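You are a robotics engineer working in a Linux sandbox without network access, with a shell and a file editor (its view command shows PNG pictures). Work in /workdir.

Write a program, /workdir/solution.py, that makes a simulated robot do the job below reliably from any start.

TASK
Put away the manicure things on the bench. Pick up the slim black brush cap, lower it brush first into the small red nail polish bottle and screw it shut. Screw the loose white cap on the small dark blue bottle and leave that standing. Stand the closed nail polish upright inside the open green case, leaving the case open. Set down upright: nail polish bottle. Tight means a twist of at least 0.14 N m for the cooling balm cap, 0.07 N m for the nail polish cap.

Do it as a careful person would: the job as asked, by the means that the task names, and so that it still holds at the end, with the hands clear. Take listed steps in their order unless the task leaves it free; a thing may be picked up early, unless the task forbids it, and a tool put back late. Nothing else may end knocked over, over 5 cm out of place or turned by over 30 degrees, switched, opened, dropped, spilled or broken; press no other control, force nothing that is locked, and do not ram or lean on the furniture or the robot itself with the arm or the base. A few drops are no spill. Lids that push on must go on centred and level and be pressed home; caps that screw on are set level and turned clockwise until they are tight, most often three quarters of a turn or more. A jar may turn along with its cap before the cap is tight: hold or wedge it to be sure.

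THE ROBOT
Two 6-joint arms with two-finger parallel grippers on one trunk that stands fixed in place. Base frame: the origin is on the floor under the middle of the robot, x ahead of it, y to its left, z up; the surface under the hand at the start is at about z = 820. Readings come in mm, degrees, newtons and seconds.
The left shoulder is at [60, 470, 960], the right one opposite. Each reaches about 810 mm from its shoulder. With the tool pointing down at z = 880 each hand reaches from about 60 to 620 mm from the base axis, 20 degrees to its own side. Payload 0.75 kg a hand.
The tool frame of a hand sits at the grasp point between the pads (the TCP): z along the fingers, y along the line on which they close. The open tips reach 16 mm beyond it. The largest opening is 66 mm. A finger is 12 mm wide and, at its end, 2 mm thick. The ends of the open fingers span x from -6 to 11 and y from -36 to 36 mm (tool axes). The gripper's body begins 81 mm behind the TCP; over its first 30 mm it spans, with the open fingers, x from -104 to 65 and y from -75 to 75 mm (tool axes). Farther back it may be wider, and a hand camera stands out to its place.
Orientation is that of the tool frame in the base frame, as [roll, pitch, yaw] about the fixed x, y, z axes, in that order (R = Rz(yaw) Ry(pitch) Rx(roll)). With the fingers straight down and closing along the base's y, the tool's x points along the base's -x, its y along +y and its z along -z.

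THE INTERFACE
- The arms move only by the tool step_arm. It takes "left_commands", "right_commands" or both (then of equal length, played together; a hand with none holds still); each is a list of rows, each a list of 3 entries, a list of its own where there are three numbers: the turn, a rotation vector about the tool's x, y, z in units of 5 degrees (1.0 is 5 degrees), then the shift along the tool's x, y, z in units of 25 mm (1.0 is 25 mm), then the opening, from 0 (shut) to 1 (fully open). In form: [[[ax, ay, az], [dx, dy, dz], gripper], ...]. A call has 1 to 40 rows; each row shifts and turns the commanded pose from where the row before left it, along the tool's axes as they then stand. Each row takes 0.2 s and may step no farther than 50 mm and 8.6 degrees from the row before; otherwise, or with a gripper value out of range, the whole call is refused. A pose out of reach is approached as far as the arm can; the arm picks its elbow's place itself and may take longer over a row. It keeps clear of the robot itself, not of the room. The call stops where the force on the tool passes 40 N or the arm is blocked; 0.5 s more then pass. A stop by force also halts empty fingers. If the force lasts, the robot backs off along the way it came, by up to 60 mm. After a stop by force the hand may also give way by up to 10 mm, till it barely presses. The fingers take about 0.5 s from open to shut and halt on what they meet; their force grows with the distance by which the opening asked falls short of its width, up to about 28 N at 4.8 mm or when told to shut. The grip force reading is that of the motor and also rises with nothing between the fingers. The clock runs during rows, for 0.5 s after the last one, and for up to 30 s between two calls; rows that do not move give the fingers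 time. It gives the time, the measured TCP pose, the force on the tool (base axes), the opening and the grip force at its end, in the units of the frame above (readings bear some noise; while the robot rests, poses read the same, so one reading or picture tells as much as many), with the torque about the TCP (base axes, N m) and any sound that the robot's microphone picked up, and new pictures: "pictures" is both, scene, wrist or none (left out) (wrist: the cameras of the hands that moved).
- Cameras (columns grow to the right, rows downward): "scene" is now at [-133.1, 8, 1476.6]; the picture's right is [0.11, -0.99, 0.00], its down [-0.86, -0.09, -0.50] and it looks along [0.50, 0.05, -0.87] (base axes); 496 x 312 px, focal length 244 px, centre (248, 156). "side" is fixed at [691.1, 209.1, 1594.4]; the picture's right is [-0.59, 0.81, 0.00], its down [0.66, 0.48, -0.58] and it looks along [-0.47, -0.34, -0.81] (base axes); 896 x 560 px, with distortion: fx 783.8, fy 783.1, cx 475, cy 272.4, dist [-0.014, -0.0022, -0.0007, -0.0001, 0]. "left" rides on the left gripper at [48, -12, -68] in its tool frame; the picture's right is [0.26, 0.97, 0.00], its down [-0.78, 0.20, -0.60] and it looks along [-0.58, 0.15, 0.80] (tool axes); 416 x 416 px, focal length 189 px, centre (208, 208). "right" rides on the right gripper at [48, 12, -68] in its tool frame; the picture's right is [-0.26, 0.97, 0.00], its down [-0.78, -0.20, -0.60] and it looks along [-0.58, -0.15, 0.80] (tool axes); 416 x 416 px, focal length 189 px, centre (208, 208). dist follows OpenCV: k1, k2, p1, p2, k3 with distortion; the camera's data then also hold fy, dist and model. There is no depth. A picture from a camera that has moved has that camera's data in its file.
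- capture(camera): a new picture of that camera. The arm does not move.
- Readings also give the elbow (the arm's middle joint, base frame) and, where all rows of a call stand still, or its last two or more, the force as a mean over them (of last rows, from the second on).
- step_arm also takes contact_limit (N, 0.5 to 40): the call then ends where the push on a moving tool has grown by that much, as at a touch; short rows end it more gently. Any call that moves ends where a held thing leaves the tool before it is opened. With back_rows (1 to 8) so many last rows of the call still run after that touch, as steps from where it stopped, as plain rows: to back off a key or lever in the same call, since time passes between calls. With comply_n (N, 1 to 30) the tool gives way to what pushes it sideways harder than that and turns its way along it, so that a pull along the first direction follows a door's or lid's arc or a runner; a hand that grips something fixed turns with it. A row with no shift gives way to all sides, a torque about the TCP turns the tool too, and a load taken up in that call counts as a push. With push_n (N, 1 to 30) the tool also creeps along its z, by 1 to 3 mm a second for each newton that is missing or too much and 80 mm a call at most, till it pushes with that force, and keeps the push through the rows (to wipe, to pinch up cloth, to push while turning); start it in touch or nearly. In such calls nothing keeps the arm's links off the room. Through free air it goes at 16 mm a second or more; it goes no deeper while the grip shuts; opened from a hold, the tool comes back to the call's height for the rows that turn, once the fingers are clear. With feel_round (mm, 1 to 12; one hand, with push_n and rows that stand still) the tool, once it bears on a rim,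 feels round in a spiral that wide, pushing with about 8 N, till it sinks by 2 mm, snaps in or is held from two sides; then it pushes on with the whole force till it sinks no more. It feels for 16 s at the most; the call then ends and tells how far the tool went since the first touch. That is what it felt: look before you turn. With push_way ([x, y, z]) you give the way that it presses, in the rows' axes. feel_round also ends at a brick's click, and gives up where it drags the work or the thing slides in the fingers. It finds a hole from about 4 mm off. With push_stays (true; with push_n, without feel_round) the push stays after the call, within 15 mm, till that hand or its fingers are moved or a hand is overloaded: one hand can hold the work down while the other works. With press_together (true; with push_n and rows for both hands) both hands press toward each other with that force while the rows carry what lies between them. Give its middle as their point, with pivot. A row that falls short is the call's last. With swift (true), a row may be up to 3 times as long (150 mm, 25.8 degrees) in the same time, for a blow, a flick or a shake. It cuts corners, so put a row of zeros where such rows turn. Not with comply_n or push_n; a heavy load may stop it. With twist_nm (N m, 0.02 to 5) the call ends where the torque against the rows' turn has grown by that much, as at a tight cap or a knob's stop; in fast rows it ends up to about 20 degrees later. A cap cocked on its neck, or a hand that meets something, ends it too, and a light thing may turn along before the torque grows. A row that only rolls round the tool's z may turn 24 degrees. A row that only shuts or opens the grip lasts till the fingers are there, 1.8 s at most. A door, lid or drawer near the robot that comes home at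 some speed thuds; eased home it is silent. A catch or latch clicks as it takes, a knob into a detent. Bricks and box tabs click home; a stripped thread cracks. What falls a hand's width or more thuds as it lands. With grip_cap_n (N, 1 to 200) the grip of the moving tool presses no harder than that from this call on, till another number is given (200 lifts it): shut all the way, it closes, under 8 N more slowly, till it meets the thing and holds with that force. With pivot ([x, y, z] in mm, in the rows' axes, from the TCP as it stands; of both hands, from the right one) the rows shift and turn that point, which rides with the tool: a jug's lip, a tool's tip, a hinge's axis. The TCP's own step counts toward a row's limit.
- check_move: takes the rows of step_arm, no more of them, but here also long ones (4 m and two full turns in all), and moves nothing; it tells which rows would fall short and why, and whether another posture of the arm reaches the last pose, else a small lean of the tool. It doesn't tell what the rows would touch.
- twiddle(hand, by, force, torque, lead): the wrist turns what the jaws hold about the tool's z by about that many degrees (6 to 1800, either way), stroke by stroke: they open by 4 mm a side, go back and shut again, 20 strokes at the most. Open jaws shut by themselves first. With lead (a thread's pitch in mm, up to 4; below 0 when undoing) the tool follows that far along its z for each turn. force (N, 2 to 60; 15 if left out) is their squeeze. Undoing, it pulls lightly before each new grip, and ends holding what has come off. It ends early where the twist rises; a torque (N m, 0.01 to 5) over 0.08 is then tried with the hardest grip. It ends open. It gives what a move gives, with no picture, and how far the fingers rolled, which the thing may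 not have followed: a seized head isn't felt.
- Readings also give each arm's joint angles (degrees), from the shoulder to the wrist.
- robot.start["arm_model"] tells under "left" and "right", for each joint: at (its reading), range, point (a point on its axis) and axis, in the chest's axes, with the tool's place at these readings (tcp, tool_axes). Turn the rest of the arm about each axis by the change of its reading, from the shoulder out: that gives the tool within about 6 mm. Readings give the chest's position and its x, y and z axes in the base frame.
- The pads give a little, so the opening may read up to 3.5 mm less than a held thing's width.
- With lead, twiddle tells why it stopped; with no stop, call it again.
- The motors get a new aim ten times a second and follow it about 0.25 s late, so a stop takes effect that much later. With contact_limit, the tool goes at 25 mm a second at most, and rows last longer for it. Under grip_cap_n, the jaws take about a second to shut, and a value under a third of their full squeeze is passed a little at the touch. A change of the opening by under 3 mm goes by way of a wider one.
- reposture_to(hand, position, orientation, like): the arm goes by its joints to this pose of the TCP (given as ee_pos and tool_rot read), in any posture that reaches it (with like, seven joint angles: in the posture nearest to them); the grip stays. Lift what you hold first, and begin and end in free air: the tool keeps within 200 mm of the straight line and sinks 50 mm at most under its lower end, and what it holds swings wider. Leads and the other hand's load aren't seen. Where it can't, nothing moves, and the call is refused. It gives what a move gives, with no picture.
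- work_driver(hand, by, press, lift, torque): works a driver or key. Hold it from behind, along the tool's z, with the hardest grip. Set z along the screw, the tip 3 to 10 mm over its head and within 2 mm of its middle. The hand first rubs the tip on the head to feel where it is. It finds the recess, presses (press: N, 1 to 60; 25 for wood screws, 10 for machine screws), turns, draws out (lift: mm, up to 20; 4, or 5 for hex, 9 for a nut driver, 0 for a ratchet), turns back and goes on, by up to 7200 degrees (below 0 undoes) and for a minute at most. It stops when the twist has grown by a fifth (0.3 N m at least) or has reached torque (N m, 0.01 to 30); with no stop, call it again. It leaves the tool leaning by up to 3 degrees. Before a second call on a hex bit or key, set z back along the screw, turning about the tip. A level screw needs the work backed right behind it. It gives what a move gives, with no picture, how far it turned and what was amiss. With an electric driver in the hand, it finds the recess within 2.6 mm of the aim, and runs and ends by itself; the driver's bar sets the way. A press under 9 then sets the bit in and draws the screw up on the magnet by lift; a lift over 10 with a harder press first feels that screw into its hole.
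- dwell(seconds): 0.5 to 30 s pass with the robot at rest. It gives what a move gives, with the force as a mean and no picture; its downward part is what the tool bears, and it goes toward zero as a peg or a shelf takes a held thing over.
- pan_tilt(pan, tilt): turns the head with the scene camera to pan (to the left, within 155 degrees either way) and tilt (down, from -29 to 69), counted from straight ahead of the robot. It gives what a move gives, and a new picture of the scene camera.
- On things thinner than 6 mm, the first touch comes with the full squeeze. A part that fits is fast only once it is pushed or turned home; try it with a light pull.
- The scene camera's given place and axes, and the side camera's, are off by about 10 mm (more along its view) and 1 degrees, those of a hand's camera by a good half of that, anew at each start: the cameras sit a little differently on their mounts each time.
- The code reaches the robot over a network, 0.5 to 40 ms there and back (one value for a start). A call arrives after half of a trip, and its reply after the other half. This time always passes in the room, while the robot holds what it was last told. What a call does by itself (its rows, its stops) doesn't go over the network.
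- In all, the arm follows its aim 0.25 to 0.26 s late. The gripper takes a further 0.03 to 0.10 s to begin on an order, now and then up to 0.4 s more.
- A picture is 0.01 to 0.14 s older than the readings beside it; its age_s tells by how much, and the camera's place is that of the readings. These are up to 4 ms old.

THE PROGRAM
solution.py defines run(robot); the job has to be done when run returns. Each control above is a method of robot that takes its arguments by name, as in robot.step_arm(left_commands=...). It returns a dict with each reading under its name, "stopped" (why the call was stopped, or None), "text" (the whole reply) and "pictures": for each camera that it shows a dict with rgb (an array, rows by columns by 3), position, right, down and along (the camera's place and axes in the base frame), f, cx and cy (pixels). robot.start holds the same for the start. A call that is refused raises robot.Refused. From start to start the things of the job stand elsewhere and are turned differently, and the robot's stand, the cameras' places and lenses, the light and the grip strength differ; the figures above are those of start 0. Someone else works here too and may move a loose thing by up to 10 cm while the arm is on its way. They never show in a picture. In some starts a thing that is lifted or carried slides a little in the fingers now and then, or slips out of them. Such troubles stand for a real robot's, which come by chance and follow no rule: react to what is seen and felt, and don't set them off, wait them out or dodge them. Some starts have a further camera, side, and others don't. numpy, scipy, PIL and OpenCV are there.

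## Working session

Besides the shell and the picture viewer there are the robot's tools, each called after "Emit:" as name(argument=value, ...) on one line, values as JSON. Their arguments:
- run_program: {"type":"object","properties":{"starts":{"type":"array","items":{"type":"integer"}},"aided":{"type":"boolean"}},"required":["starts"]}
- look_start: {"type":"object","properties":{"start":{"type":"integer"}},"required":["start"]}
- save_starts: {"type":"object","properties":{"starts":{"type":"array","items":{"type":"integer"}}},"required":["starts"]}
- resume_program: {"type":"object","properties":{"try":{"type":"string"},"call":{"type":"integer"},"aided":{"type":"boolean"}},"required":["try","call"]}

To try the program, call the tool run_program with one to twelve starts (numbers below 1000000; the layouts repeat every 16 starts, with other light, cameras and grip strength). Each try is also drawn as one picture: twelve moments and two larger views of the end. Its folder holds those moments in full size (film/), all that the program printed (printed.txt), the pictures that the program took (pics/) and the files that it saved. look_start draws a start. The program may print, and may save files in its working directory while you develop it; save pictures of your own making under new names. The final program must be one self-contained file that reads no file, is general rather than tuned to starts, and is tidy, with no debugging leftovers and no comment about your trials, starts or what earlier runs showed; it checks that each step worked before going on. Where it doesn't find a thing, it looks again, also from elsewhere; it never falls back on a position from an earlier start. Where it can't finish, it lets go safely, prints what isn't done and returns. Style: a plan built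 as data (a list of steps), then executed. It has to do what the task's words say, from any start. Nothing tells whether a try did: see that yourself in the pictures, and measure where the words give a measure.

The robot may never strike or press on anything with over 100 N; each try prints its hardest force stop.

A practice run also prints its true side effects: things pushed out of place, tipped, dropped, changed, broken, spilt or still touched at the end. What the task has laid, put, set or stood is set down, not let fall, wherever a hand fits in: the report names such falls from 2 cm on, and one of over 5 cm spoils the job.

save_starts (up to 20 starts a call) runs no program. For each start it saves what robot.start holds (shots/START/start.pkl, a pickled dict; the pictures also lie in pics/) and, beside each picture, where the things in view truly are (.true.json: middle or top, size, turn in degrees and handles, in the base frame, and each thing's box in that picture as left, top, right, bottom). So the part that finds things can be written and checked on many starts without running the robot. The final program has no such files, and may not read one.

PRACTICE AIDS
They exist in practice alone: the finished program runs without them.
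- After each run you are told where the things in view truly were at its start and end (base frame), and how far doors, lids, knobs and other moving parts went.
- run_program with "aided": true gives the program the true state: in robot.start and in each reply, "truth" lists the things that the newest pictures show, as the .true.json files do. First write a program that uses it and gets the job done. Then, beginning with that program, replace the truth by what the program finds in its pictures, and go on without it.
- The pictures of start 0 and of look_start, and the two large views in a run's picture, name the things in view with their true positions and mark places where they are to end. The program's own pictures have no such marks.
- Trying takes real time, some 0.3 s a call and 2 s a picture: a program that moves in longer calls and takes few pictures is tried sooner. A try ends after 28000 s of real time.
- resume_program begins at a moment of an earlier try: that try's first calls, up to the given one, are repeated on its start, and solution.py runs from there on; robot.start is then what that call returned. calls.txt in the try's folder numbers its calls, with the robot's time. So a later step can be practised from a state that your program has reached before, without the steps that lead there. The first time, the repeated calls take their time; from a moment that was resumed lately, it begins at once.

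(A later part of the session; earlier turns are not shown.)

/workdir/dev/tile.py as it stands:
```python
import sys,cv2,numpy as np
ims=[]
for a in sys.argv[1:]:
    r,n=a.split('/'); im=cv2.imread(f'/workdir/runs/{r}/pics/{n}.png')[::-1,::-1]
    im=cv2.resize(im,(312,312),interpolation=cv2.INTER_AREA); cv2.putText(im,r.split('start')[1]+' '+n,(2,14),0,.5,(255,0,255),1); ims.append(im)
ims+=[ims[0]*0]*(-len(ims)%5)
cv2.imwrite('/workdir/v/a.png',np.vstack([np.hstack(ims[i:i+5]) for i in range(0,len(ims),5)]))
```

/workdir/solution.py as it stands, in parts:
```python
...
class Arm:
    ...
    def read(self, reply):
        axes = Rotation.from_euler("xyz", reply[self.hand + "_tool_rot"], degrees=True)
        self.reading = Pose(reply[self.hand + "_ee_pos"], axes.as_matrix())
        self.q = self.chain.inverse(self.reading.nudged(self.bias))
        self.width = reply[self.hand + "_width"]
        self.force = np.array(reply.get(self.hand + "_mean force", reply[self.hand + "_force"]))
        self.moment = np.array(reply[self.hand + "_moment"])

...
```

Emit:
run_program(starts=[144,145,146,147,150,151,165,180])

```text
start 144: the program ran to its end; ended at 607 s after 419 calls; force stops 0; side effects: none; picture: runs/059_start144/film.png
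truly, at the start (base frame, mm): nail polish bottle middle [462.0, -185.0, 837.0], turned -163.0 degrees; cooling balm bottle middle [430.0, -12.0, 854.0], turned -52.0 degrees; travel soap case top [339.0, 160.0, 823.0], turned 179.0 degrees; travel soap case lid middle [338.0, 108.0, 887.0], turned to 120.0 degrees (shut 0.0, open 140.0); nail polish cap middle [400.0, -200.0, 850.0], turned -90.0 degrees; travel soap case middle [339.0, 160.0, 838.0], turned 179.0 degrees; cooling balm cap middle [340.0, 0.0, 829.0], turned -90.0 degrees; hand soap pump middle [554.0, 250.0, 975.0], slid to -0.0 (shut 0.0, open 12.0); lipstick cap middle [540.0, -270.0, 871.0], turned -90.0 degrees; hand soap bottle middle [565.0, 250.0, 886.0], turned -90.0 degrees; makeup sponge middle [555.0, -200.0, 834.0]; lipstick middle [540.0, -270.0, 853.0], turned -90.0 degrees; mouthwash cap middle [555.0, 370.0, 982.0], turned -90.0 degrees; mouthwash bottle middle [555.0, 370.0, 904.0], turned -90.0 degrees; wax pot middle [590.0, -72.0, 864.0], turned -110.0 degrees; gel nail tip middle [640.0, 155.0, 849.0], turned -90.0 degrees
truly, at the end (base frame, mm): nail polish bottle middle [340.0, 161.0, 841.0], turned -152.0 degrees; cooling balm bottle middle [429.0, -13.0, 854.0], turned -114.0 degrees; travel soap case top [339.0, 160.0, 823.0], turned 179.0 degrees; nail polish cap middle [340.0, 161.0, 862.0], turned -18.0 degrees; mouthwash cap middle [555.0, 370.0, 982.0], turned -90.0 degrees; travel soap case middle [339.0, 160.0, 838.0], turned 179.0 degrees; mouthwash bottle middle [555.0, 370.0, 904.0], turned -90.0 degrees; hand soap pump middle [554.0, 250.0, 975.0], slid to -0.0 (shut 0.0, open 12.0); towel tongs middle [522.0, -455.0, 828.0], turned -90.0 degrees;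 lipstick cap middle [540.0, -270.0, 871.0], turned -90.0 degrees; travel soap case lid middle [339.0, 108.0, 887.0], turned to 120.1 degrees (shut 0.0, open 140.0); lipstick middle [540.0, -270.0, 853.0], turned -90.0 degrees; sprung arm of the tongs middle [549.0, -470.0, 828.0], turned to 12.0 degrees (shut 0.0, open 12.0); hand soap bottle middle [565.0, 250.0, 886.0], turned -90.0 degrees; toothbrush middle [525.0, 534.0, 827.0], turned -86.0 degrees; makeup sponge middle [555.0, -200.0, 834.0]
truly, parts that move: travel soap case lid turns from 0 (shut) to 140 (open) degrees: 120 at the start, 120 to 120.1 on the way, 120.1 at the end; hand soap pump slides from 0 (shut) to 12 (open) mm: -0 at the start, -0 to -0 on the way, -0 at the end; sprung arm of the tongs turns from 0 (shut) to 12 (open) degrees: 12 at the start, 12 to 12 on the way, 12 at the end; toothbrush key slides from 0 (shut) to 3 (open) mm: -0 at the start, -0 to -0 on the way, -0 at the end; right bench drawer slides from 0 (shut) to 400 (open) mm: 0 at the start, 0 to 0 on the way, 0 at the end; wax warmer dial turns from 0 (shut) to 180 (open) degrees: 0 at the start, 0 to 0 on the way, 0 at the end; middle bench drawer slides from 0 (shut) to 400 (open) mm: 0 at the start, 0 to 0 on the way, 0 at the end
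Could not leave the blue bottle standing in its place: the blue bottle can't be made out in the fingers.
Could not find the things: a move was stopped in row 3 (right hand): the held thing left the tool; the commanded pose is now the measured one.
The job is done.

start 145: the program ran to its end; ended at 426 s after 319 calls; force stops 0; side effects: none; picture: runs/059_start145/film.png
truly, at the start (base frame, mm): nail polish bottle middle [363.0, -170.0, 837.0], turned -97.0 degrees; cooling balm bottle middle [465.0, 43.0, 854.0], turned 151.0 degrees; travel soap case top [366.0, 170.0, 823.0], turned 77.0 degrees; travel soap case lid middle [315.0, 181.0, 887.0], turned to 120.0 degrees (shut 0.0, open 140.0); nail polish cap middle [450.0, -200.0, 850.0], turned -90.0 degrees; cooling balm cap middle [390.0, 0.0, 829.0], turned -90.0 degrees; travel soap case middle [366.0, 170.0, 838.0], turned 77.0 degrees; lipstick cap middle [590.0, -270.0, 871.0], turned -90.0 degrees; makeup sponge middle [605.0, -200.0, 834.0]; lipstick middle [590.0, -270.0, 853.0], turned -90.0 degrees; hand soap pump middle [604.0, 250.0, 975.0], slid to -0.0 (shut 0.0, open 12.0); wax pot middle [640.0, -72.0, 864.0], turned -110.0 degrees; hand soap bottle middle [615.0, 250.0, 886.0], turned -90.0 degrees; mouthwash cap middle [605.0, 370.0, 982.0], turned -90.0 degrees; towel tongs middle [572.0, -455.0, 828.0], turned -90.0 degrees; face cream lid middle [730.0, -220.0, 866.0], turned -90.0 degrees
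truly, at the end (base frame, mm): nail polish bottle middle [370.0, 169.0, 841.0], turned -57.0 degrees; cooling balm bottle middle [465.0, 43.0, 854.0], turned 33.0 degrees; travel soap case top [366.0, 170.0, 823.0], turned 77.0 degrees; travel soap case lid middle [316.0, 181.0, 887.0], turned to 120.1 degrees (shut 0.0, open 140.0); nail polish cap middle [370.0, 169.0, 862.0], turned -50.0 degrees; travel soap case middle [366.0, 170.0, 838.0], turned 77.0 degrees; mouthwash cap middle [605.0, 370.0, 982.0], turned -90.0 degrees; mouthwash bottle middle [605.0, 370.0, 904.0], turned -90.0 degrees; hand soap pump middle [604.0, 250.0, 975.0], slid to -0.0 (shut 0.0, open 12.0); towel tongs middle [572.0, -455.0, 828.0], turned -90.0 degrees; lipstick cap middle [590.0, -270.0, 871.0], turned -90.0 degrees; lipstick middle [590.0, -270.0, 853.0], turned -90.0 degrees; sprung arm of the tongs middle [599.0, -470.0, 828.0], turned to 12.0 degrees (shut 0.0, open 12.0); toothbrush middle [575.0, 534.0, 827.0], turned -86.0 degrees; hand soap bottle middle [615.0, 250.0, 886.0], turned -90.0 degrees; cooling balm cap middle [465.0, 43.0, 882.0], turned -179.0 degrees
truly, parts that move: travel soap case lid turns from 0 (shut) to 140 (open) degrees: 120 at the start, 120 to 120.1 on the way, 120.1 at the end; hand soap pump slides from 0 (shut) to 12 (open) mm: -0 at the start, -0 to -0 on the way, -0 at the end; sprung arm of the tongs turns from 0 (shut) to 12 (open) degrees: 12 at the start, 12 to 12 on the way, 12 at the end; middle bench drawer slides from 0 (shut) to 400 (open) mm: 0 at the start, 0 to 0 on the way, 0 at the end; toothbrush key slides from 0 (shut) to 3 (open) mm: -0 at the start, -0 to -0 on the way, -0 at the end; right bench drawer slides from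 0 (shut) to 400 (open) mm: 0 at the start, 0 to 0 on the way, 0 at the end; straightener arm turns from -9 (shut) to 0 (open) degrees: -9 at the start, -9 to -9 on the way, -9 at the end; wax warmer dial turns from 0 (shut) to 180 (open) degrees: 0 at the start, 0 to 0 on the way, 0 at the end
The job is done.

start 146: the program ran to its end; ended at 423 s after 318 calls; force stops 0; side effects: none; picture: runs/059_start146/film.png
truly, at the start (base frame, mm): nail polish bottle middle [434.0, -89.0, 837.0], turned 98.0 degrees; cooling balm bottle middle [484.0, -51.0, 854.0], turned -102.0 degrees; travel soap case top [477.0, 217.0, 823.0], turned -65.0 degrees; nail polish cap middle [450.0, -200.0, 850.0], turned -90.0 degrees; cooling balm cap middle [390.0, 0.0, 829.0], turned -90.0 degrees; travel soap case middle [477.0, 217.0, 838.0], turned -65.0 degrees; travel soap case lid middle [524.0, 239.0, 887.0], turned to 120.0 degrees (shut 0.0, open 140.0); hand soap pump middle [604.0, 250.0, 975.0], slid to -0.0 (shut 0.0, open 12.0); lipstick cap middle [590.0, -270.0, 871.0], turned -90.0 degrees; makeup sponge middle [605.0, -200.0, 834.0]; hand soap bottle middle [615.0, 250.0, 886.0], turned -90.0 degrees; lipstick middle [590.0, -270.0, 853.0], turned -90.0 degrees; wax pot middle [640.0, -72.0, 864.0], turned -110.0 degrees; mouthwash cap middle [605.0, 370.0, 982.0], turned -90.0 degrees; gel nail tip middle [690.0, 117.0, 849.0], turned -90.0 degrees; gel nail tip middle [690.0, 136.0, 849.0], turned -90.0 degrees
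truly, at the end (base frame, mm): nail polish bottle middle [475.0, 216.0, 841.0], turned 162.0 degrees; cooling balm bottle middle [484.0, -51.0, 854.0], turned -37.0 degrees; travel soap case top [477.0, 217.0, 823.0], turned -66.0 degrees; nail polish cap middle [475.0, 216.0, 862.0], turned -28.0 degrees; travel soap case lid middle [525.0, 238.0, 887.0], turned to 120.1 degrees (shut 0.0, open 140.0); travel soap case middle [477.0, 217.0, 838.0], turned -66.0 degrees; mouthwash cap middle [605.0, 370.0, 982.0], turned -90.0 degrees; mouthwash bottle middle [605.0, 370.0, 904.0], turned -90.0 degrees; hand soap pump middle [604.0, 250.0, 975.0], slid to -0.0 (shut 0.0, open 12.0); towel tongs middle [572.0, -455.0, 828.0], turned -90.0 degrees; lipstick cap middle [590.0, -270.0, 871.0], turned -90.0 degrees; lipstick middle [590.0, -270.0, 853.0], turned -90.0 degrees; toothbrush middle [575.0, 534.0, 827.0], turned -86.0 degrees; sprung arm of the tongs middle [599.0, -470.0, 828.0], turned to 12.0 degrees (shut 0.0, open 12.0); hand soap bottle middle [615.0, 250.0, 886.0], turned -90.0 degrees; cooling balm cap middle [484.0, -51.0, 882.0], turned -129.0 degrees
truly, parts that move: travel soap case lid turns from 0 (shut) to 140 (open) degrees: 120 at the start, 120 to 120.1 on the way, 120.1 at the end; hand soap pump slides from 0 (shut) to 12 (open) mm: -0 at the start, -0 to -0 on the way, -0 at the end; sprung arm of the tongs turns from 0 (shut) to 12 (open) degrees: 12 at the start, 12 to 12 on the way, 12 at the end; middle bench drawer slides from 0 (shut) to 400 (open) mm: 0 at the start, 0 to 0 on the way, 0 at the end; toothbrush key slides from 0 (shut) to 3 (open) mm: -0 at the start, -0 to -0 on the way, -0 at the end; right bench drawer slides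 from 0 (shut) to 400 (open) mm: 0 at the start, 0 to 0 on the way, 0 at the end; wax warmer dial turns from 0 (shut) to 180 (open) degrees: 0 at the start, 0 to 0 on the way, 0 at the end
The job is done.

start 147: the program ran to its end; ended at 412 s after 305 calls; force stops 0; side effects: none; picture: runs/059_start147/film.png
truly, at the start (base frame, mm): nail polish bottle middle [456.0, 37.0, 837.0], turned 172.0 degrees; cooling balm bottle middle [394.0, -43.0, 854.0], turned 140.0 degrees; travel soap case top [362.0, 250.0, 823.0], turned -97.0 degrees; travel soap case lid middle [414.0, 244.0, 887.0], turned to 120.0 degrees (shut 0.0, open 140.0); travel soap case middle [362.0, 250.0, 838.0], turned -97.0 degrees; cooling balm cap middle [340.0, 0.0, 829.0], turned -90.0 degrees; hand soap pump middle [554.0, 250.0, 975.0], slid to -0.0 (shut 0.0, open 12.0); nail polish cap middle [400.0, -200.0, 850.0], turned -90.0 degrees; hand soap bottle middle [565.0, 250.0, 886.0], turned -90.0 degrees; mouthwash cap middle [555.0, 370.0, 982.0], turned -90.0 degrees; mouthwash bottle middle [555.0, 370.0, 904.0], turned -90.0 degrees; lipstick cap middle [540.0, -270.0, 871.0], turned -90.0 degrees; nail tip stand middle [640.0, 155.0, 833.0], turned -90.0 degrees; middle bench drawer middle [460.0, 149.0, 669.0], slid to 0.0 (shut 0.0, open 400.0); wax pot middle [590.0, -72.0, 864.0], turned -110.0 degrees; makeup sponge middle [555.0, -200.0, 834.0]
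truly, at the end (base frame, mm): nail polish bottle middle [362.0, 249.0, 841.0], turned -134.0 degrees; cooling balm bottle middle [394.0, -41.0, 854.0], turned -74.0 degrees; travel soap case top [362.0, 250.0, 823.0], turned -97.0 degrees; nail polish cap middle [362.0, 249.0, 862.0], turned 14.0 degrees; travel soap case lid middle [414.0, 244.0, 887.0], turned to 120.1 degrees (shut 0.0, open 140.0); travel soap case middle [362.0, 250.0, 838.0], turned -97.0 degrees; mouthwash cap middle [555.0, 370.0, 982.0], turned -90.0 degrees; mouthwash bottle middle [555.0, 370.0, 904.0], turned -90.0 degrees; hand soap pump middle [554.0, 250.0, 975.0], slid to -0.0 (shut 0.0, open 12.0); towel tongs middle [522.0, -455.0, 828.0], turned -90.0 degrees; lipstick cap middle [540.0, -270.0, 871.0], turned -90.0 degrees; lipstick middle [540.0, -270.0, 853.0], turned -90.0 degrees; sprung arm of the tongs middle [549.0, -470.0, 828.0], turned to 12.0 degrees (shut 0.0, open 12.0); hand soap bottle middle [565.0, 250.0, 886.0], turned -90.0 degrees; toothbrush middle [525.0, 534.0, 827.0], turned -86.0 degrees; makeup sponge middle [555.0, -200.0, 834.0]
truly, parts that move: travel soap case lid turns from 0 (shut) to 140 (open) degrees: 120 at the start, 120 to 120.1 on the way, 120.1 at the end; hand soap pump slides from 0 (shut) to 12 (open) mm: -0 at the start, -0 to -0 on the way, -0 at the end; middle bench drawer slides from 0 (shut) to 400 (open) mm: 0 at the start, 0 to 0 on the way, 0 at the end; sprung arm of the tongs turns from 0 (shut) to 12 (open) degrees: 12 at the start, 12 to 12 on the way, 12 at the end; toothbrush key slides from 0 (shut) to 3 (open) mm: -0 at the start, -0 to -0 on the way, -0 at the end; wax warmer dial turns from 0 (shut) to 180 (open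) degrees: 0 at the start, 0 to 0 on the way, 0 at the end; right bench drawer slides from 0 (shut) to 400 (open) mm: 0 at the start, 0 to 0 on the way, 0 at the end
The job is done.

start 150: the program ran to its end; ended at 533 s after 386 calls; force stops 0; side effects: none; picture: runs/059_start150/film.png
truly, at the start (base frame, mm): nail polish bottle middle [339.0, -17.0, 837.0], turned 13.0 degrees; cooling balm bottle middle [538.0, 101.0, 854.0], turned 39.0 degrees; travel soap case top [376.0, 307.0, 823.0], turned -49.0 degrees; nail polish cap middle [400.0, -150.0, 850.0], turned -90.0 degrees; cooling balm cap middle [340.0, 50.0, 829.0], turned -90.0 degrees; travel soap case lid middle [415.0, 341.0, 887.0], turned to 120.0 degrees (shut 0.0, open 140.0); hand soap pump middle [554.0, 300.0, 975.0], slid to -0.0 (shut 0.0, open 12.0); travel soap case middle [376.0, 307.0, 838.0], turned -49.0 degrees; lipstick cap middle [540.0, -220.0, 871.0], turned -90.0 degrees; mouthwash cap middle [555.0, 420.0, 982.0], turned -90.0 degrees; hand soap bottle middle [565.0, 300.0, 886.0], turned -90.0 degrees; makeup sponge middle [555.0, -150.0, 834.0]; lipstick middle [540.0, -220.0, 853.0], turned -90.0 degrees; mouthwash bottle middle [555.0, 420.0, 904.0], turned -90.0 degrees; wax pot middle [590.0, -22.0, 864.0], turned -110.0 degrees; toothbrush key middle [653.0, 335.0, 920.0], slid to -0.0 (shut 0.0, open 3.0)
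truly, at the end (base frame, mm): nail polish bottle middle [374.0, 305.0, 841.0], turned 101.0 degrees; cooling balm bottle middle [542.0, 96.0, 854.0], turned 148.0 degrees; travel soap case top [376.0, 307.0, 823.0], turned -49.0 degrees; nail polish cap middle [374.0, 305.0, 862.0], turned -18.0 degrees; travel soap case lid middle [415.0, 341.0, 887.0], turned to 120.1 degrees (shut 0.0, open 140.0); travel soap case middle [376.0, 307.0, 838.0], turned -49.0 degrees; mouthwash cap middle [555.0, 420.0, 982.0], turned -90.0 degrees; hand soap pump middle [554.0, 300.0, 975.0], slid to -0.0 (shut 0.0, open 12.0); mouthwash bottle middle [555.0, 420.0, 904.0], turned -90.0 degrees; towel tongs middle [522.0, -405.0, 828.0], turned -90.0 degrees; hand soap bottle middle [565.0, 300.0, 886.0], turned -90.0 degrees; sprung arm of the tongs middle [549.0, -420.0, 828.0], turned to 12.0 degrees (shut 0.0, open 12.0); lipstick cap middle [540.0, -220.0, 871.0], turned -90.0 degrees; lipstick middle [540.0, -220.0, 853.0], turned -90.0 degrees; toothbrush middle [525.0, 584.0, 827.0], turned -86.0 degrees; toothbrush key middle [653.0, 335.0, 920.0], slid to -0.0 (shut 0.0, open 3.0)
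truly, parts that move: travel soap case lid turns from 0 (shut) to 140 (open) degrees: 120 at the start, 120 to 120.1 on the way, 120.1 at the end; hand soap pump slides from 0 (shut) to 12 (open) mm: -0 at the start, -0 to -0 on the way, -0 at the end; toothbrush key slides from 0 (shut) to 3 (open) mm: -0 at the start, -0 to -0 on the way, -0 at the end; sprung arm of the tongs turns from 0 (shut) to 12 (open) degrees: 12 at the start, 12 to 12 on the way, 12 at the end; middle bench drawer slides from 0 (shut) to 400 (open) mm: 0 at the start, 0 to 0 on the way, 0 at the end; wax warmer dial turns from 0 (shut) to 180 (open) degrees: 0 at the start, 0 to 0 on the way, 0 at the end; right bench drawer slides from 0 (shut) to 400 (open) mm: 0 at the start, 0 to 0 on the way, 0 at the end; nail lamp key slides from 0 (shut) to 3 (open) mm: -0 at the start, -0 to -0 on the way, -0 at the end
Could not make room for the blue bottle: a move was stopped in row 9 (left hand): the held thing left the tool; the commanded pose is now the measured one.
The job is done.

start 151: the program ran to its end; ended at 362 s after 255 calls; force stops 0; side effects: none; picture: runs/059_start151/film.png
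truly, at the start (base frame, mm): nail polish bottle middle [416.0, -96.0, 837.0], turned -74.0 degrees; cooling balm bottle middle [369.0, 121.0, 854.0], turned 98.0 degrees; travel soap case top [393.0, 254.0, 823.0], turned 38.0 degrees; travel soap case lid middle [361.0, 295.0, 887.0], turned to 120.0 degrees (shut 0.0, open 140.0); cooling balm cap middle [340.0, 50.0, 829.0], turned -90.0 degrees; nail polish cap middle [400.0, -150.0, 850.0], turned -90.0 degrees; hand soap pump middle [554.0, 300.0, 975.0], slid to -0.0 (shut 0.0, open 12.0); travel soap case middle [393.0, 254.0, 838.0], turned 38.0 degrees; mouthwash cap middle [555.0, 420.0, 982.0], turned -90.0 degrees; hand soap bottle middle [565.0, 300.0, 886.0], turned -90.0 degrees; mouthwash bottle middle [555.0, 420.0, 904.0], turned -90.0 degrees; lipstick cap middle [540.0, -220.0, 871.0], turned -90.0 degrees; makeup sponge middle [555.0, -150.0, 834.0]; lipstick middle [540.0, -220.0, 853.0], turned -90.0 degrees; wax pot middle [590.0, -22.0, 864.0], turned -110.0 degrees; gel nail tip middle [640.0, 243.0, 849.0], turned -90.0 degrees
truly, at the end (base frame, mm): nail polish bottle middle [395.0, 251.0, 841.0], turned 19.0 degrees; cooling balm bottle middle [371.0, 121.0, 854.0], turned -153.0 degrees; travel soap case top [393.0, 254.0, 823.0], turned 38.0 degrees; travel soap case lid middle [361.0, 294.0, 887.0], turned to 120.1 degrees (shut 0.0, open 140.0); nail polish cap middle [395.0, 251.0, 862.0], turned -12.0 degrees; travel soap case middle [393.0, 254.0, 838.0], turned 38.0 degrees; mouthwash cap middle [555.0, 420.0, 982.0], turned -90.0 degrees; hand soap pump middle [554.0, 300.0, 975.0], slid to -0.0 (shut 0.0, open 12.0); towel tongs middle [522.0, -405.0, 828.0],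 turned -90.0 degrees; mouthwash bottle middle [555.0, 420.0, 904.0], turned -90.0 degrees; cooling balm cap middle [371.0, 121.0, 882.0], turned -70.0 degrees; hand soap bottle middle [565.0, 300.0, 886.0], turned -90.0 degrees; sprung arm of the tongs middle [549.0, -420.0, 828.0], turned to 12.0 degrees (shut 0.0, open 12.0); lipstick cap middle [540.0, -220.0, 871.0], turned -90.0 degrees; lipstick middle [540.0, -220.0, 853.0], turned -90.0 degrees; toothbrush middle [525.0, 584.0, 827.0], turned -86.0 degrees
truly, parts that move: travel soap case lid turns from 0 (shut) to 140 (open) degrees: 120 at the start, 120 to 120.1 on the way, 120.1 at the end; hand soap pump slides from 0 (shut) to 12 (open) mm: -0 at the start, -0 to -0 on the way, -0 at the end; sprung arm of the tongs turns from 0 (shut) to 12 (open) degrees: 12 at the start, 12 to 12 on the way, 12 at the end; right bench drawer slides from 0 (shut) to 400 (open) mm: 0 at the start, 0 to 0 on the way, 0 at the end; toothbrush key slides from 0 (shut) to 3 (open) mm: -0 at the start, -0 to -0 on the way, -0 at the end; middle bench drawer slides from 0 (shut) to 400 (open) mm: 0 at the start, 0 to 0 on the way, 0 at the end
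The job is done.

start 165: the program ran to its end; ended at 392 s after 291 calls; force stops 0; side effects: none; picture: runs/059_start165/film.png
truly, at the start (base frame, mm): nail polish bottle middle [347.0, -192.0, 837.0], turned -17.0 degrees; cooling balm bottle middle [415.0, -32.0, 854.0], turned -173.0 degrees; travel soap case top [433.0, 166.0, 823.0], turned -99.0 degrees; nail polish cap middle [400.0, -200.0, 850.0], turned -90.0 degrees; cooling balm cap middle [340.0, 0.0, 829.0], turned -90.0 degrees; lipstick cap middle [540.0, -270.0, 871.0], turned -90.0 degrees; travel soap case lid middle [484.0, 158.0, 887.0], turned to 120.0 degrees (shut 0.0, open 140.0); lipstick middle [540.0, -270.0, 853.0], turned -90.0 degrees; makeup sponge middle [555.0, -200.0, 834.0]; travel soap case middle [433.0, 166.0, 838.0], turned -99.0 degrees; hand soap pump middle [554.0, 250.0, 975.0], slid to -0.0 (shut 0.0, open 12.0); wax pot middle [590.0, -72.0, 864.0], turned -110.0 degrees; hand soap bottle middle [565.0, 250.0, 886.0], turned -90.0 degrees; mouthwash cap middle [555.0, 370.0, 982.0], turned -90.0 degrees; face cream lid middle [680.0, -220.0, 866.0], turned -90.0 degrees; towel tongs middle [522.0, -455.0, 828.0], turned -90.0 degrees
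truly, at the end (base frame, mm): nail polish bottle middle [432.0, 165.0, 841.0], turned 36.0 degrees; cooling balm bottle middle [410.0, -43.0, 854.0], turned -48.0 degrees; travel soap case top [433.0, 166.0, 823.0], turned -99.0 degrees; mouthwash cap middle [555.0, 370.0, 982.0], turned -90.0 degrees; mouthwash bottle middle [555.0, 370.0, 904.0], turned -90.0 degrees; hand soap pump middle [554.0, 250.0, 975.0], slid to -0.0 (shut 0.0, open 12.0); nail polish cap middle [432.0, 165.0, 862.0], turned -52.0 degrees; towel tongs middle [522.0, -455.0, 828.0], turned -90.0 degrees; travel soap case middle [433.0, 166.0, 838.0], turned -99.0 degrees; travel soap case lid middle [484.0, 157.0, 887.0], turned to 120.1 degrees (shut 0.0, open 140.0); lipstick cap middle [540.0, -270.0, 871.0], turned -90.0 degrees; hand soap bottle middle [565.0, 250.0, 886.0], turned -90.0 degrees; lipstick middle [540.0, -270.0, 853.0], turned -90.0 degrees; toothbrush middle [525.0, 534.0, 827.0], turned -86.0 degrees; sprung arm of the tongs middle [549.0, -470.0, 828.0], turned to 12.0 degrees (shut 0.0, open 12.0); makeup sponge middle [555.0, -200.0, 834.0]
truly, parts that move: travel soap case lid turns from 0 (shut) to 140 (open) degrees: 120 at the start, 120 to 120.1 on the way, 120.1 at the end; hand soap pump slides from 0 (shut) to 12 (open) mm: -0 at the start, -0 to -0 on the way, -0 at the end; sprung arm of the tongs turns from 0 (shut) to 12 (open) degrees: 12 at the start, 12 to 12 on the way, 12 at the end; toothbrush key slides from 0 (shut) to 3 (open) mm: -0 at the start, -0 to -0 on the way, -0 at the end; right bench drawer slides from 0 (shut) to 400 (open) mm: 0 at the start, 0 to 0 on the way, 0 at the end; middle bench drawer slides from 0 (shut) to 400 (open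) mm: 0 at the start, 0 to 0 on the way, 0 at the end; wax warmer dial turns from 0 (shut) to 180 (open) degrees: 0 at the start, 0 to 0 on the way, 0 at the end
The job is done.

start 180: the program ran to its end; ended at 368 s after 263 calls; force stops 0; side effects: none; picture: runs/059_start180/film.png
truly, at the start (base frame, mm): nail polish bottle middle [462.0, -155.0, 837.0], turned 57.0 degrees; cooling balm bottle middle [391.0, -80.0, 854.0], turned 12.0 degrees; travel soap case top [395.0, 282.0, 823.0], turned -165.0 degrees; travel soap case lid middle [408.0, 232.0, 887.0], turned to 120.0 degrees (shut 0.0, open 140.0); nail polish cap middle [450.0, -200.0, 850.0], turned -90.0 degrees; travel soap case middle [395.0, 282.0, 838.0], turned -165.0 degrees; cooling balm cap middle [390.0, 0.0, 829.0], turned -90.0 degrees; hand soap pump middle [604.0, 250.0, 975.0], slid to -0.0 (shut 0.0, open 12.0); lipstick cap middle [590.0, -270.0, 871.0], turned -90.0 degrees; lipstick middle [590.0, -270.0, 853.0], turned -90.0 degrees; makeup sponge middle [605.0, -200.0, 834.0]; mouthwash cap middle [605.0, 370.0, 982.0], turned -90.0 degrees; hand soap bottle middle [615.0, 250.0, 886.0], turned -90.0 degrees; mouthwash bottle middle [605.0, 370.0, 904.0], turned -90.0 degrees; wax pot middle [640.0, -72.0, 864.0], turned -110.0 degrees; gel nail tip middle [690.0, 174.0, 849.0], turned -90.0 degrees
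truly, at the end (base frame, mm): nail polish bottle middle [394.0, 285.0, 841.0], turned -7.0 degrees; cooling balm bottle middle [389.0, -79.0, 854.0], turned 130.0 degrees; travel soap case top [395.0, 282.0, 823.0], turned -165.0 degrees; nail polish cap middle [394.0, 285.0, 862.0], turned 24.0 degrees; travel soap case lid middle [408.0, 232.0, 887.0], turned to 120.1 degrees (shut 0.0, open 140.0); travel soap case middle [395.0, 282.0, 838.0], turned -165.0 degrees; mouthwash cap middle [605.0, 370.0, 982.0], turned -90.0 degrees; mouthwash bottle middle [605.0, 370.0, 904.0], turned -90.0 degrees; hand soap pump middle [604.0, 250.0, 975.0], slid to -0.0 (shut 0.0, open 12.0); cooling balm cap middle [389.0, -79.0, 882.0], turned -169.0 degrees; towel tongs middle [572.0, -455.0, 828.0], turned -90.0 degrees; lipstick cap middle [590.0, -270.0, 871.0], turned -90.0 degrees; lipstick middle [590.0, -270.0, 853.0], turned -90.0 degrees; sprung arm of the tongs middle [598.0, -470.0, 828.0], turned to 12.0 degrees (shut 0.0, open 12.0); toothbrush middle [575.0, 534.0, 827.0], turned -86.0 degrees; hand soap bottle middle [615.0, 250.0, 886.0], turned -90.0 degrees
truly, parts that move: travel soap case lid turns from 0 (shut) to 140 (open) degrees: 120 at the start, 120 to 120.1 on the way, 120.1 at the end; hand soap pump slides from 0 (shut) to 12 (open) mm: -0 at the start, -0 to -0 on the way, -0 at the end; sprung arm of the tongs turns from 0 (shut) to 12 (open) degrees: 12 at the start, 12 to 12 on the way, 12 at the end; middle bench drawer slides from 0 (shut) to 400 (open) mm: 0 at the start, 0 to 0 on the way, 0 at the end; toothbrush key slides from 0 (shut) to 3 (open) mm: -0 at the start, -0 to -0 on the way, -0 at the end; wax warmer dial turns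 from 0 (shut) to 180 (open) degrees: 0 at the start, 0 to 0 on the way, 0 at the end; right bench drawer slides from 0 (shut) to 400 (open) mm: 0 at the start, 0 to 0 on the way, 0 at the end
The job is done.
```

```bash
cd /workdir; python3 dev/endview.py 058 136:388,-85,372,301 137:523,130,371,237 138:338,67,320,277 139:506,-60,397,128 140:434,68,337,237 141:454,-18,461,285 142:480,164,439,20 143:448,-84,268,107; cp v/a.png v/e1.png; python3 dev/endview.py 059 144:429,-13,340,161 145:465,43,370,169 146:484,-51,475,216 147:394,-41,362,249 150:542,96,374,305 151:371,121,395,251 165:410,-43,432,165 180:389,-79,394,285; python3 -c "
import cv2,numpy as np
cv2.imwrite('v/ends.png',np.vstack([cv2.imread('v/e1.png'),cv2.imread('v/a.png')]))"; for s in 144 150; do echo $s: $(ls runs/059_start$s/pics | grep png | sed 's/.png//; s/_left/l/; s/_right/r/' | tail -n +21); done
```

```text
144: 033r 051r 062r 065r 074r 077r 078l 082r 083l 096r 097l 100r 104r 123r 124l 131r 133l 169r 179r 181r 189r 201r 203r 221r 223r 224l 228r 229l 237r 238l 246r 247l 253r 254l 289r 298r 301r 310r 316l 317r 319l 320r 322l 323r 325l 326r 328l 329r 331l 332r 334l 335r 339r 352r 353l 378l 389l 392r 403r 413r 416l 429l 438l 441l 442r 445l 446r 448l 449r 451l 452r 454l 455r 457l 458r 460l 461r
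150: 031r 040r 043r 044l 049r 050l 055r 056l 059r 060l 077r 078l 086r 087l 095r 096l 127r 137r 141l 161l 162r 164l 165r 167l 168r 171l 172r 174l 175r 177l 178r 180l 181r 185l 199l 200r 212r 222r 226l 234l 247l 249l 257l 259l 260r 265l 266r 272l 273r 282l 283r 292l 293r 300l 301r 307l 308r 348l 359l 361l 370l 380l 382l 391l 402l 405l 406r 408l 409r 411l 412r 414l 415r 417l 418r 420l 421r 424l 425r
```

View /workdir/v/ends.png

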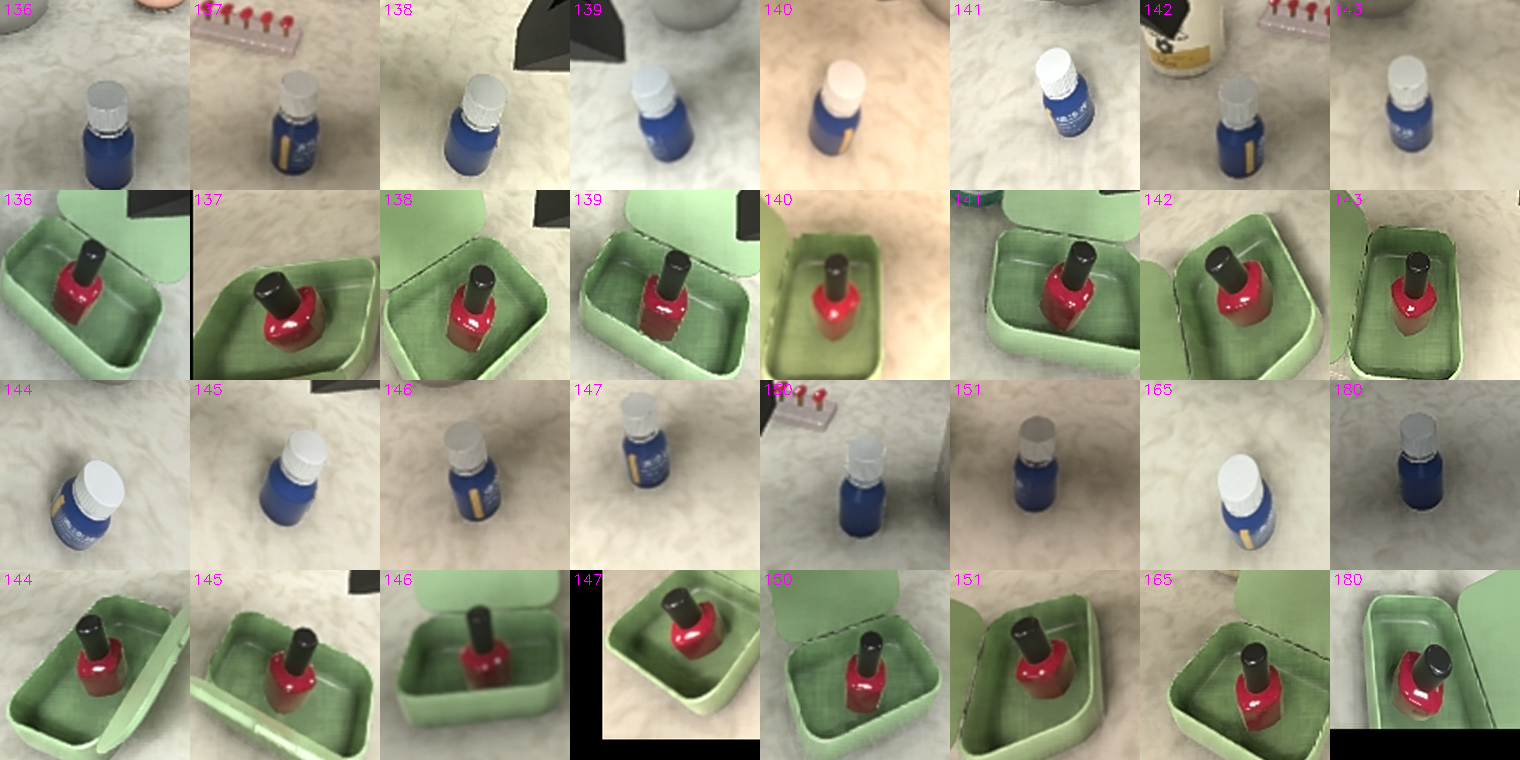

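```bash
cd /workdir; A=058_start138; B=058_start139; C=058_start143; D=059_start144; E=059_start150; python3 dev/tile.py $A/194r 2>/dev/null; python3 dev/tile.py $A/194_right $A/345_left $A/347_left $A/382_left $A/392_left $B/032_right $B/034_right $B/045_right $B/067_right $C/031_right $C/044_right $D/310_right $D/339_right $E/141_left $E/185_left
python3 - <<'E'
# cap-minus-bottle yaw at the end against the same layout's other tries
E
```

```text
(no output)
```

View /workdir/v/a.png

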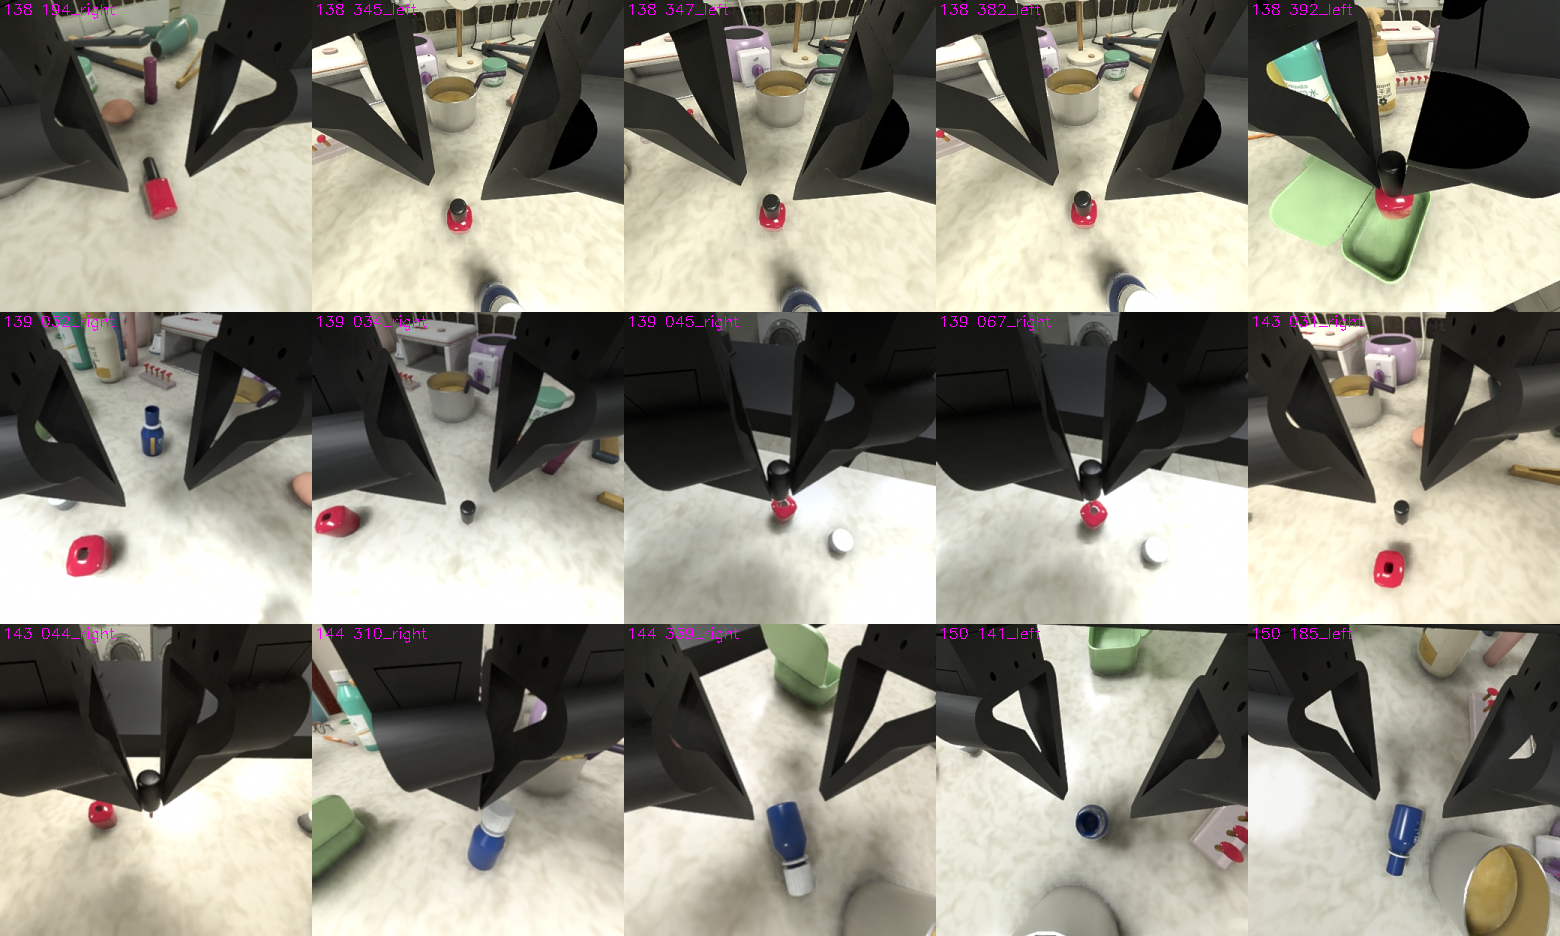

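```bash
cd /workdir && ls -la solution.py && wc -l solution.py && cat src/*.py | cmp - solution.py && echo same_as_src && python3 -c "import ast;ast.parse(open('solution.py').read());print('parses')" && grep -nE "open\(|pickle|truth|imwrite|\.save\(|np\.load" solution.py; ls; ls -dt */ | head -20
```

```text
-rw-r--r-- 1 agent agent 99101 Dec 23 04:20 solution.py
2033 solution.py
same_as_src
parses
__pycache__
dev
pics
runs
shots
solution.py
src
start0
v
v/
runs/
dev/
__pycache__/
src/
shots/
pics/
start0/
```

```bash
cd /workdir && ls -t runs | head -20; ls -t v | head -5; for d in $(ls -t runs | head -16); do echo "== $d"; tail -n 12 runs/$d/printed.txt 2>/dev/null; done
```

```text
059_start144
059_start150
059_start146
059_start147
059_start145
059_start165
059_start151
059_start180
058_start138
058_start141
058_start137
058_start139
058_start142
058_start140
058_start136
058_start143
057_start133
057_start226
057_start224
057_start231
a.png
ends.png
e1.png
c_052_start127.pkl
c_052_start126.pkl
== 059_start144
Could not leave the blue bottle standing in its place: the blue bottle can't be made out in the fingers.
Could not find the things: a move was stopped in row 3 (right hand): the held thing left the tool; the commanded pose is now the measured one.
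The job is done.
== 059_start150
Could not make room for the blue bottle: a move was stopped in row 9 (left hand): the held thing left the tool; the commanded pose is now the measured one.
The job is done.
== 059_start146
The job is done.
== 059_start147
The job is done.
== 059_start145
The job is done.
== 059_start165
The job is done.
== 059_start151
The job is done.
== 059_start180
The job is done.
== 058_start138
Could not set the nail polish down: a move was stopped in row 10 (right hand): the held thing left the tool; the commanded pose is now the measured one.
Could not stand the nail polish in the case: seen from nearby, the nail polish needs another grasp.
Could not stand the nail polish in the case: a move was stopped in row 2 (left hand): the held thing left the tool; the commanded pose is now the measured one.
The job is done.
== 058_start141
The job is done.
== 058_start137
The job is done.
== 058_start139
Could not make room for the nail polish: the nail polish is not as it was.
Could not lower the brush cap into the nail polish: the nail polish is not as it was.
The job is done.
== 058_start142
The job is done.
== 058_start140
The job is done.
== 058_start136
The job is done.
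== 058_start143
Could not lower the brush cap into the nail polish: the nail polish is not as it was.
The job is done.
```

View /workdir/v/a.png

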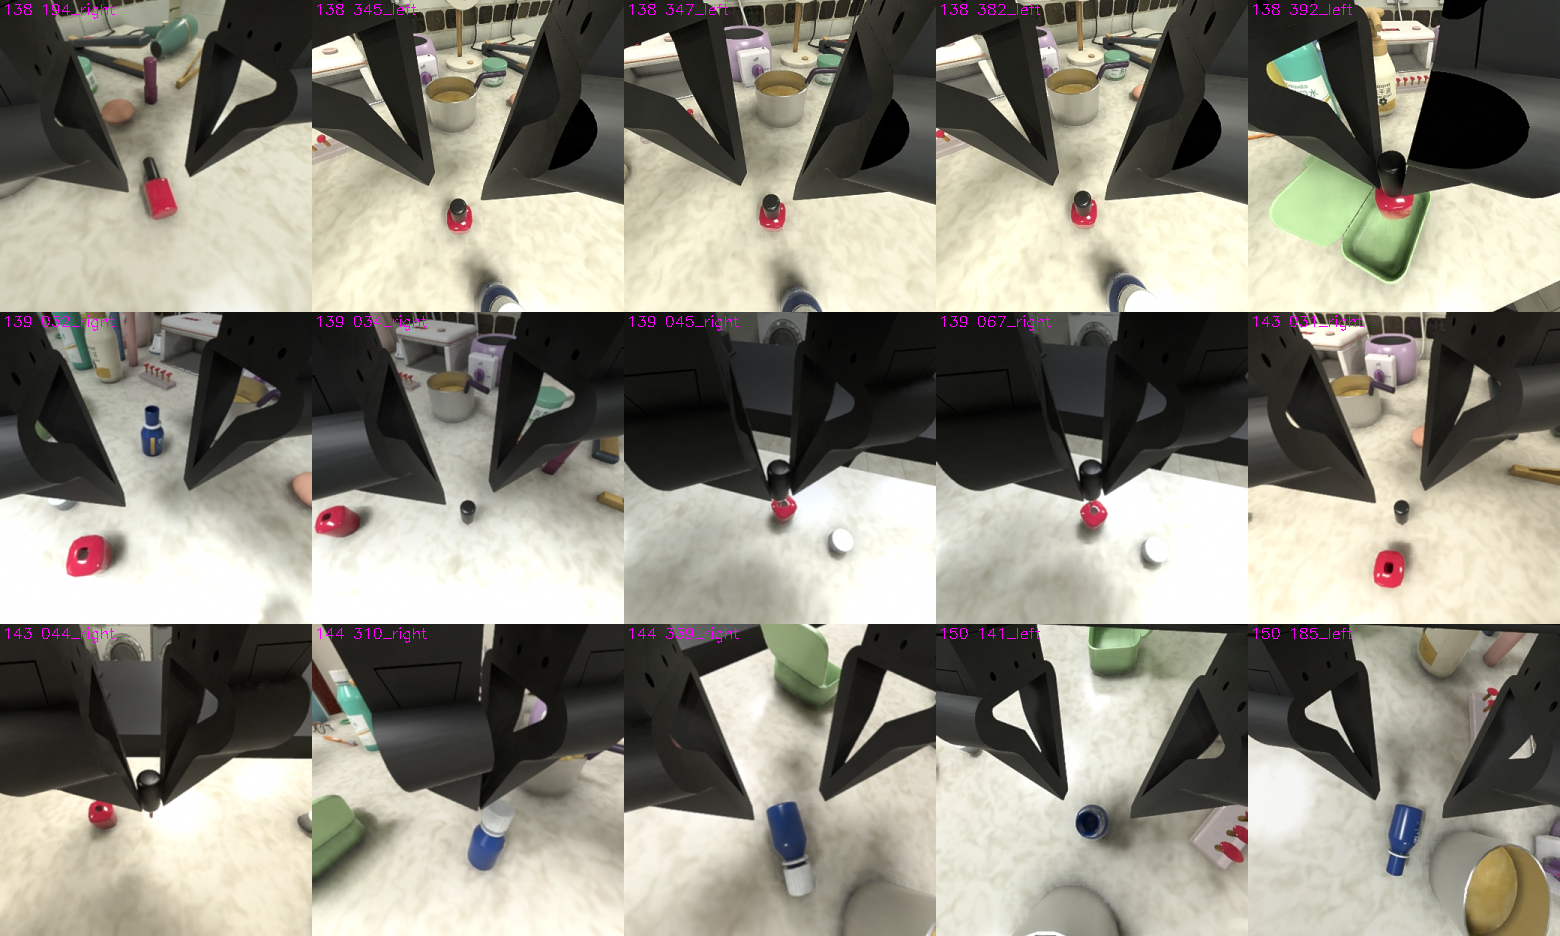

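View /workdir/v/ends.png

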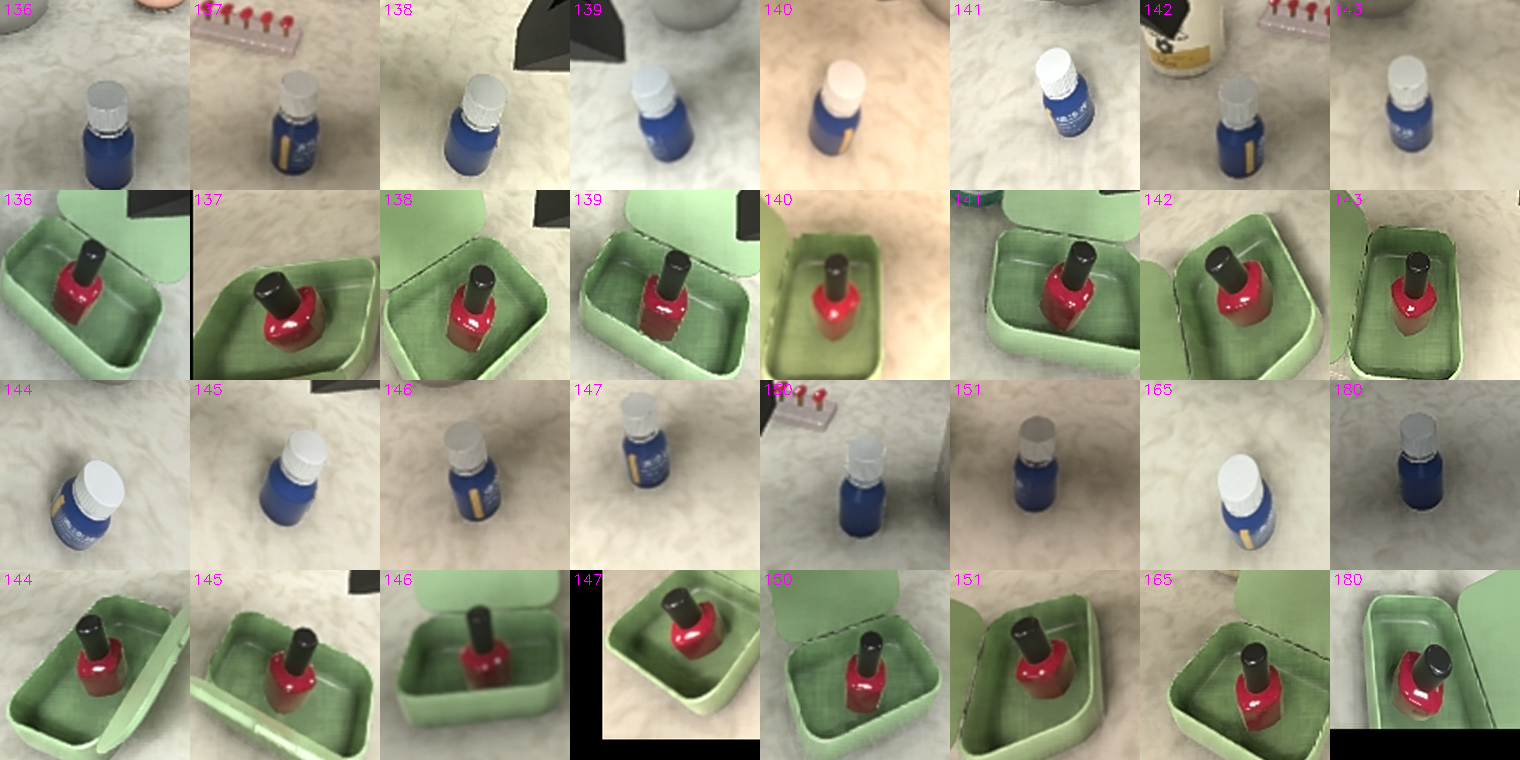

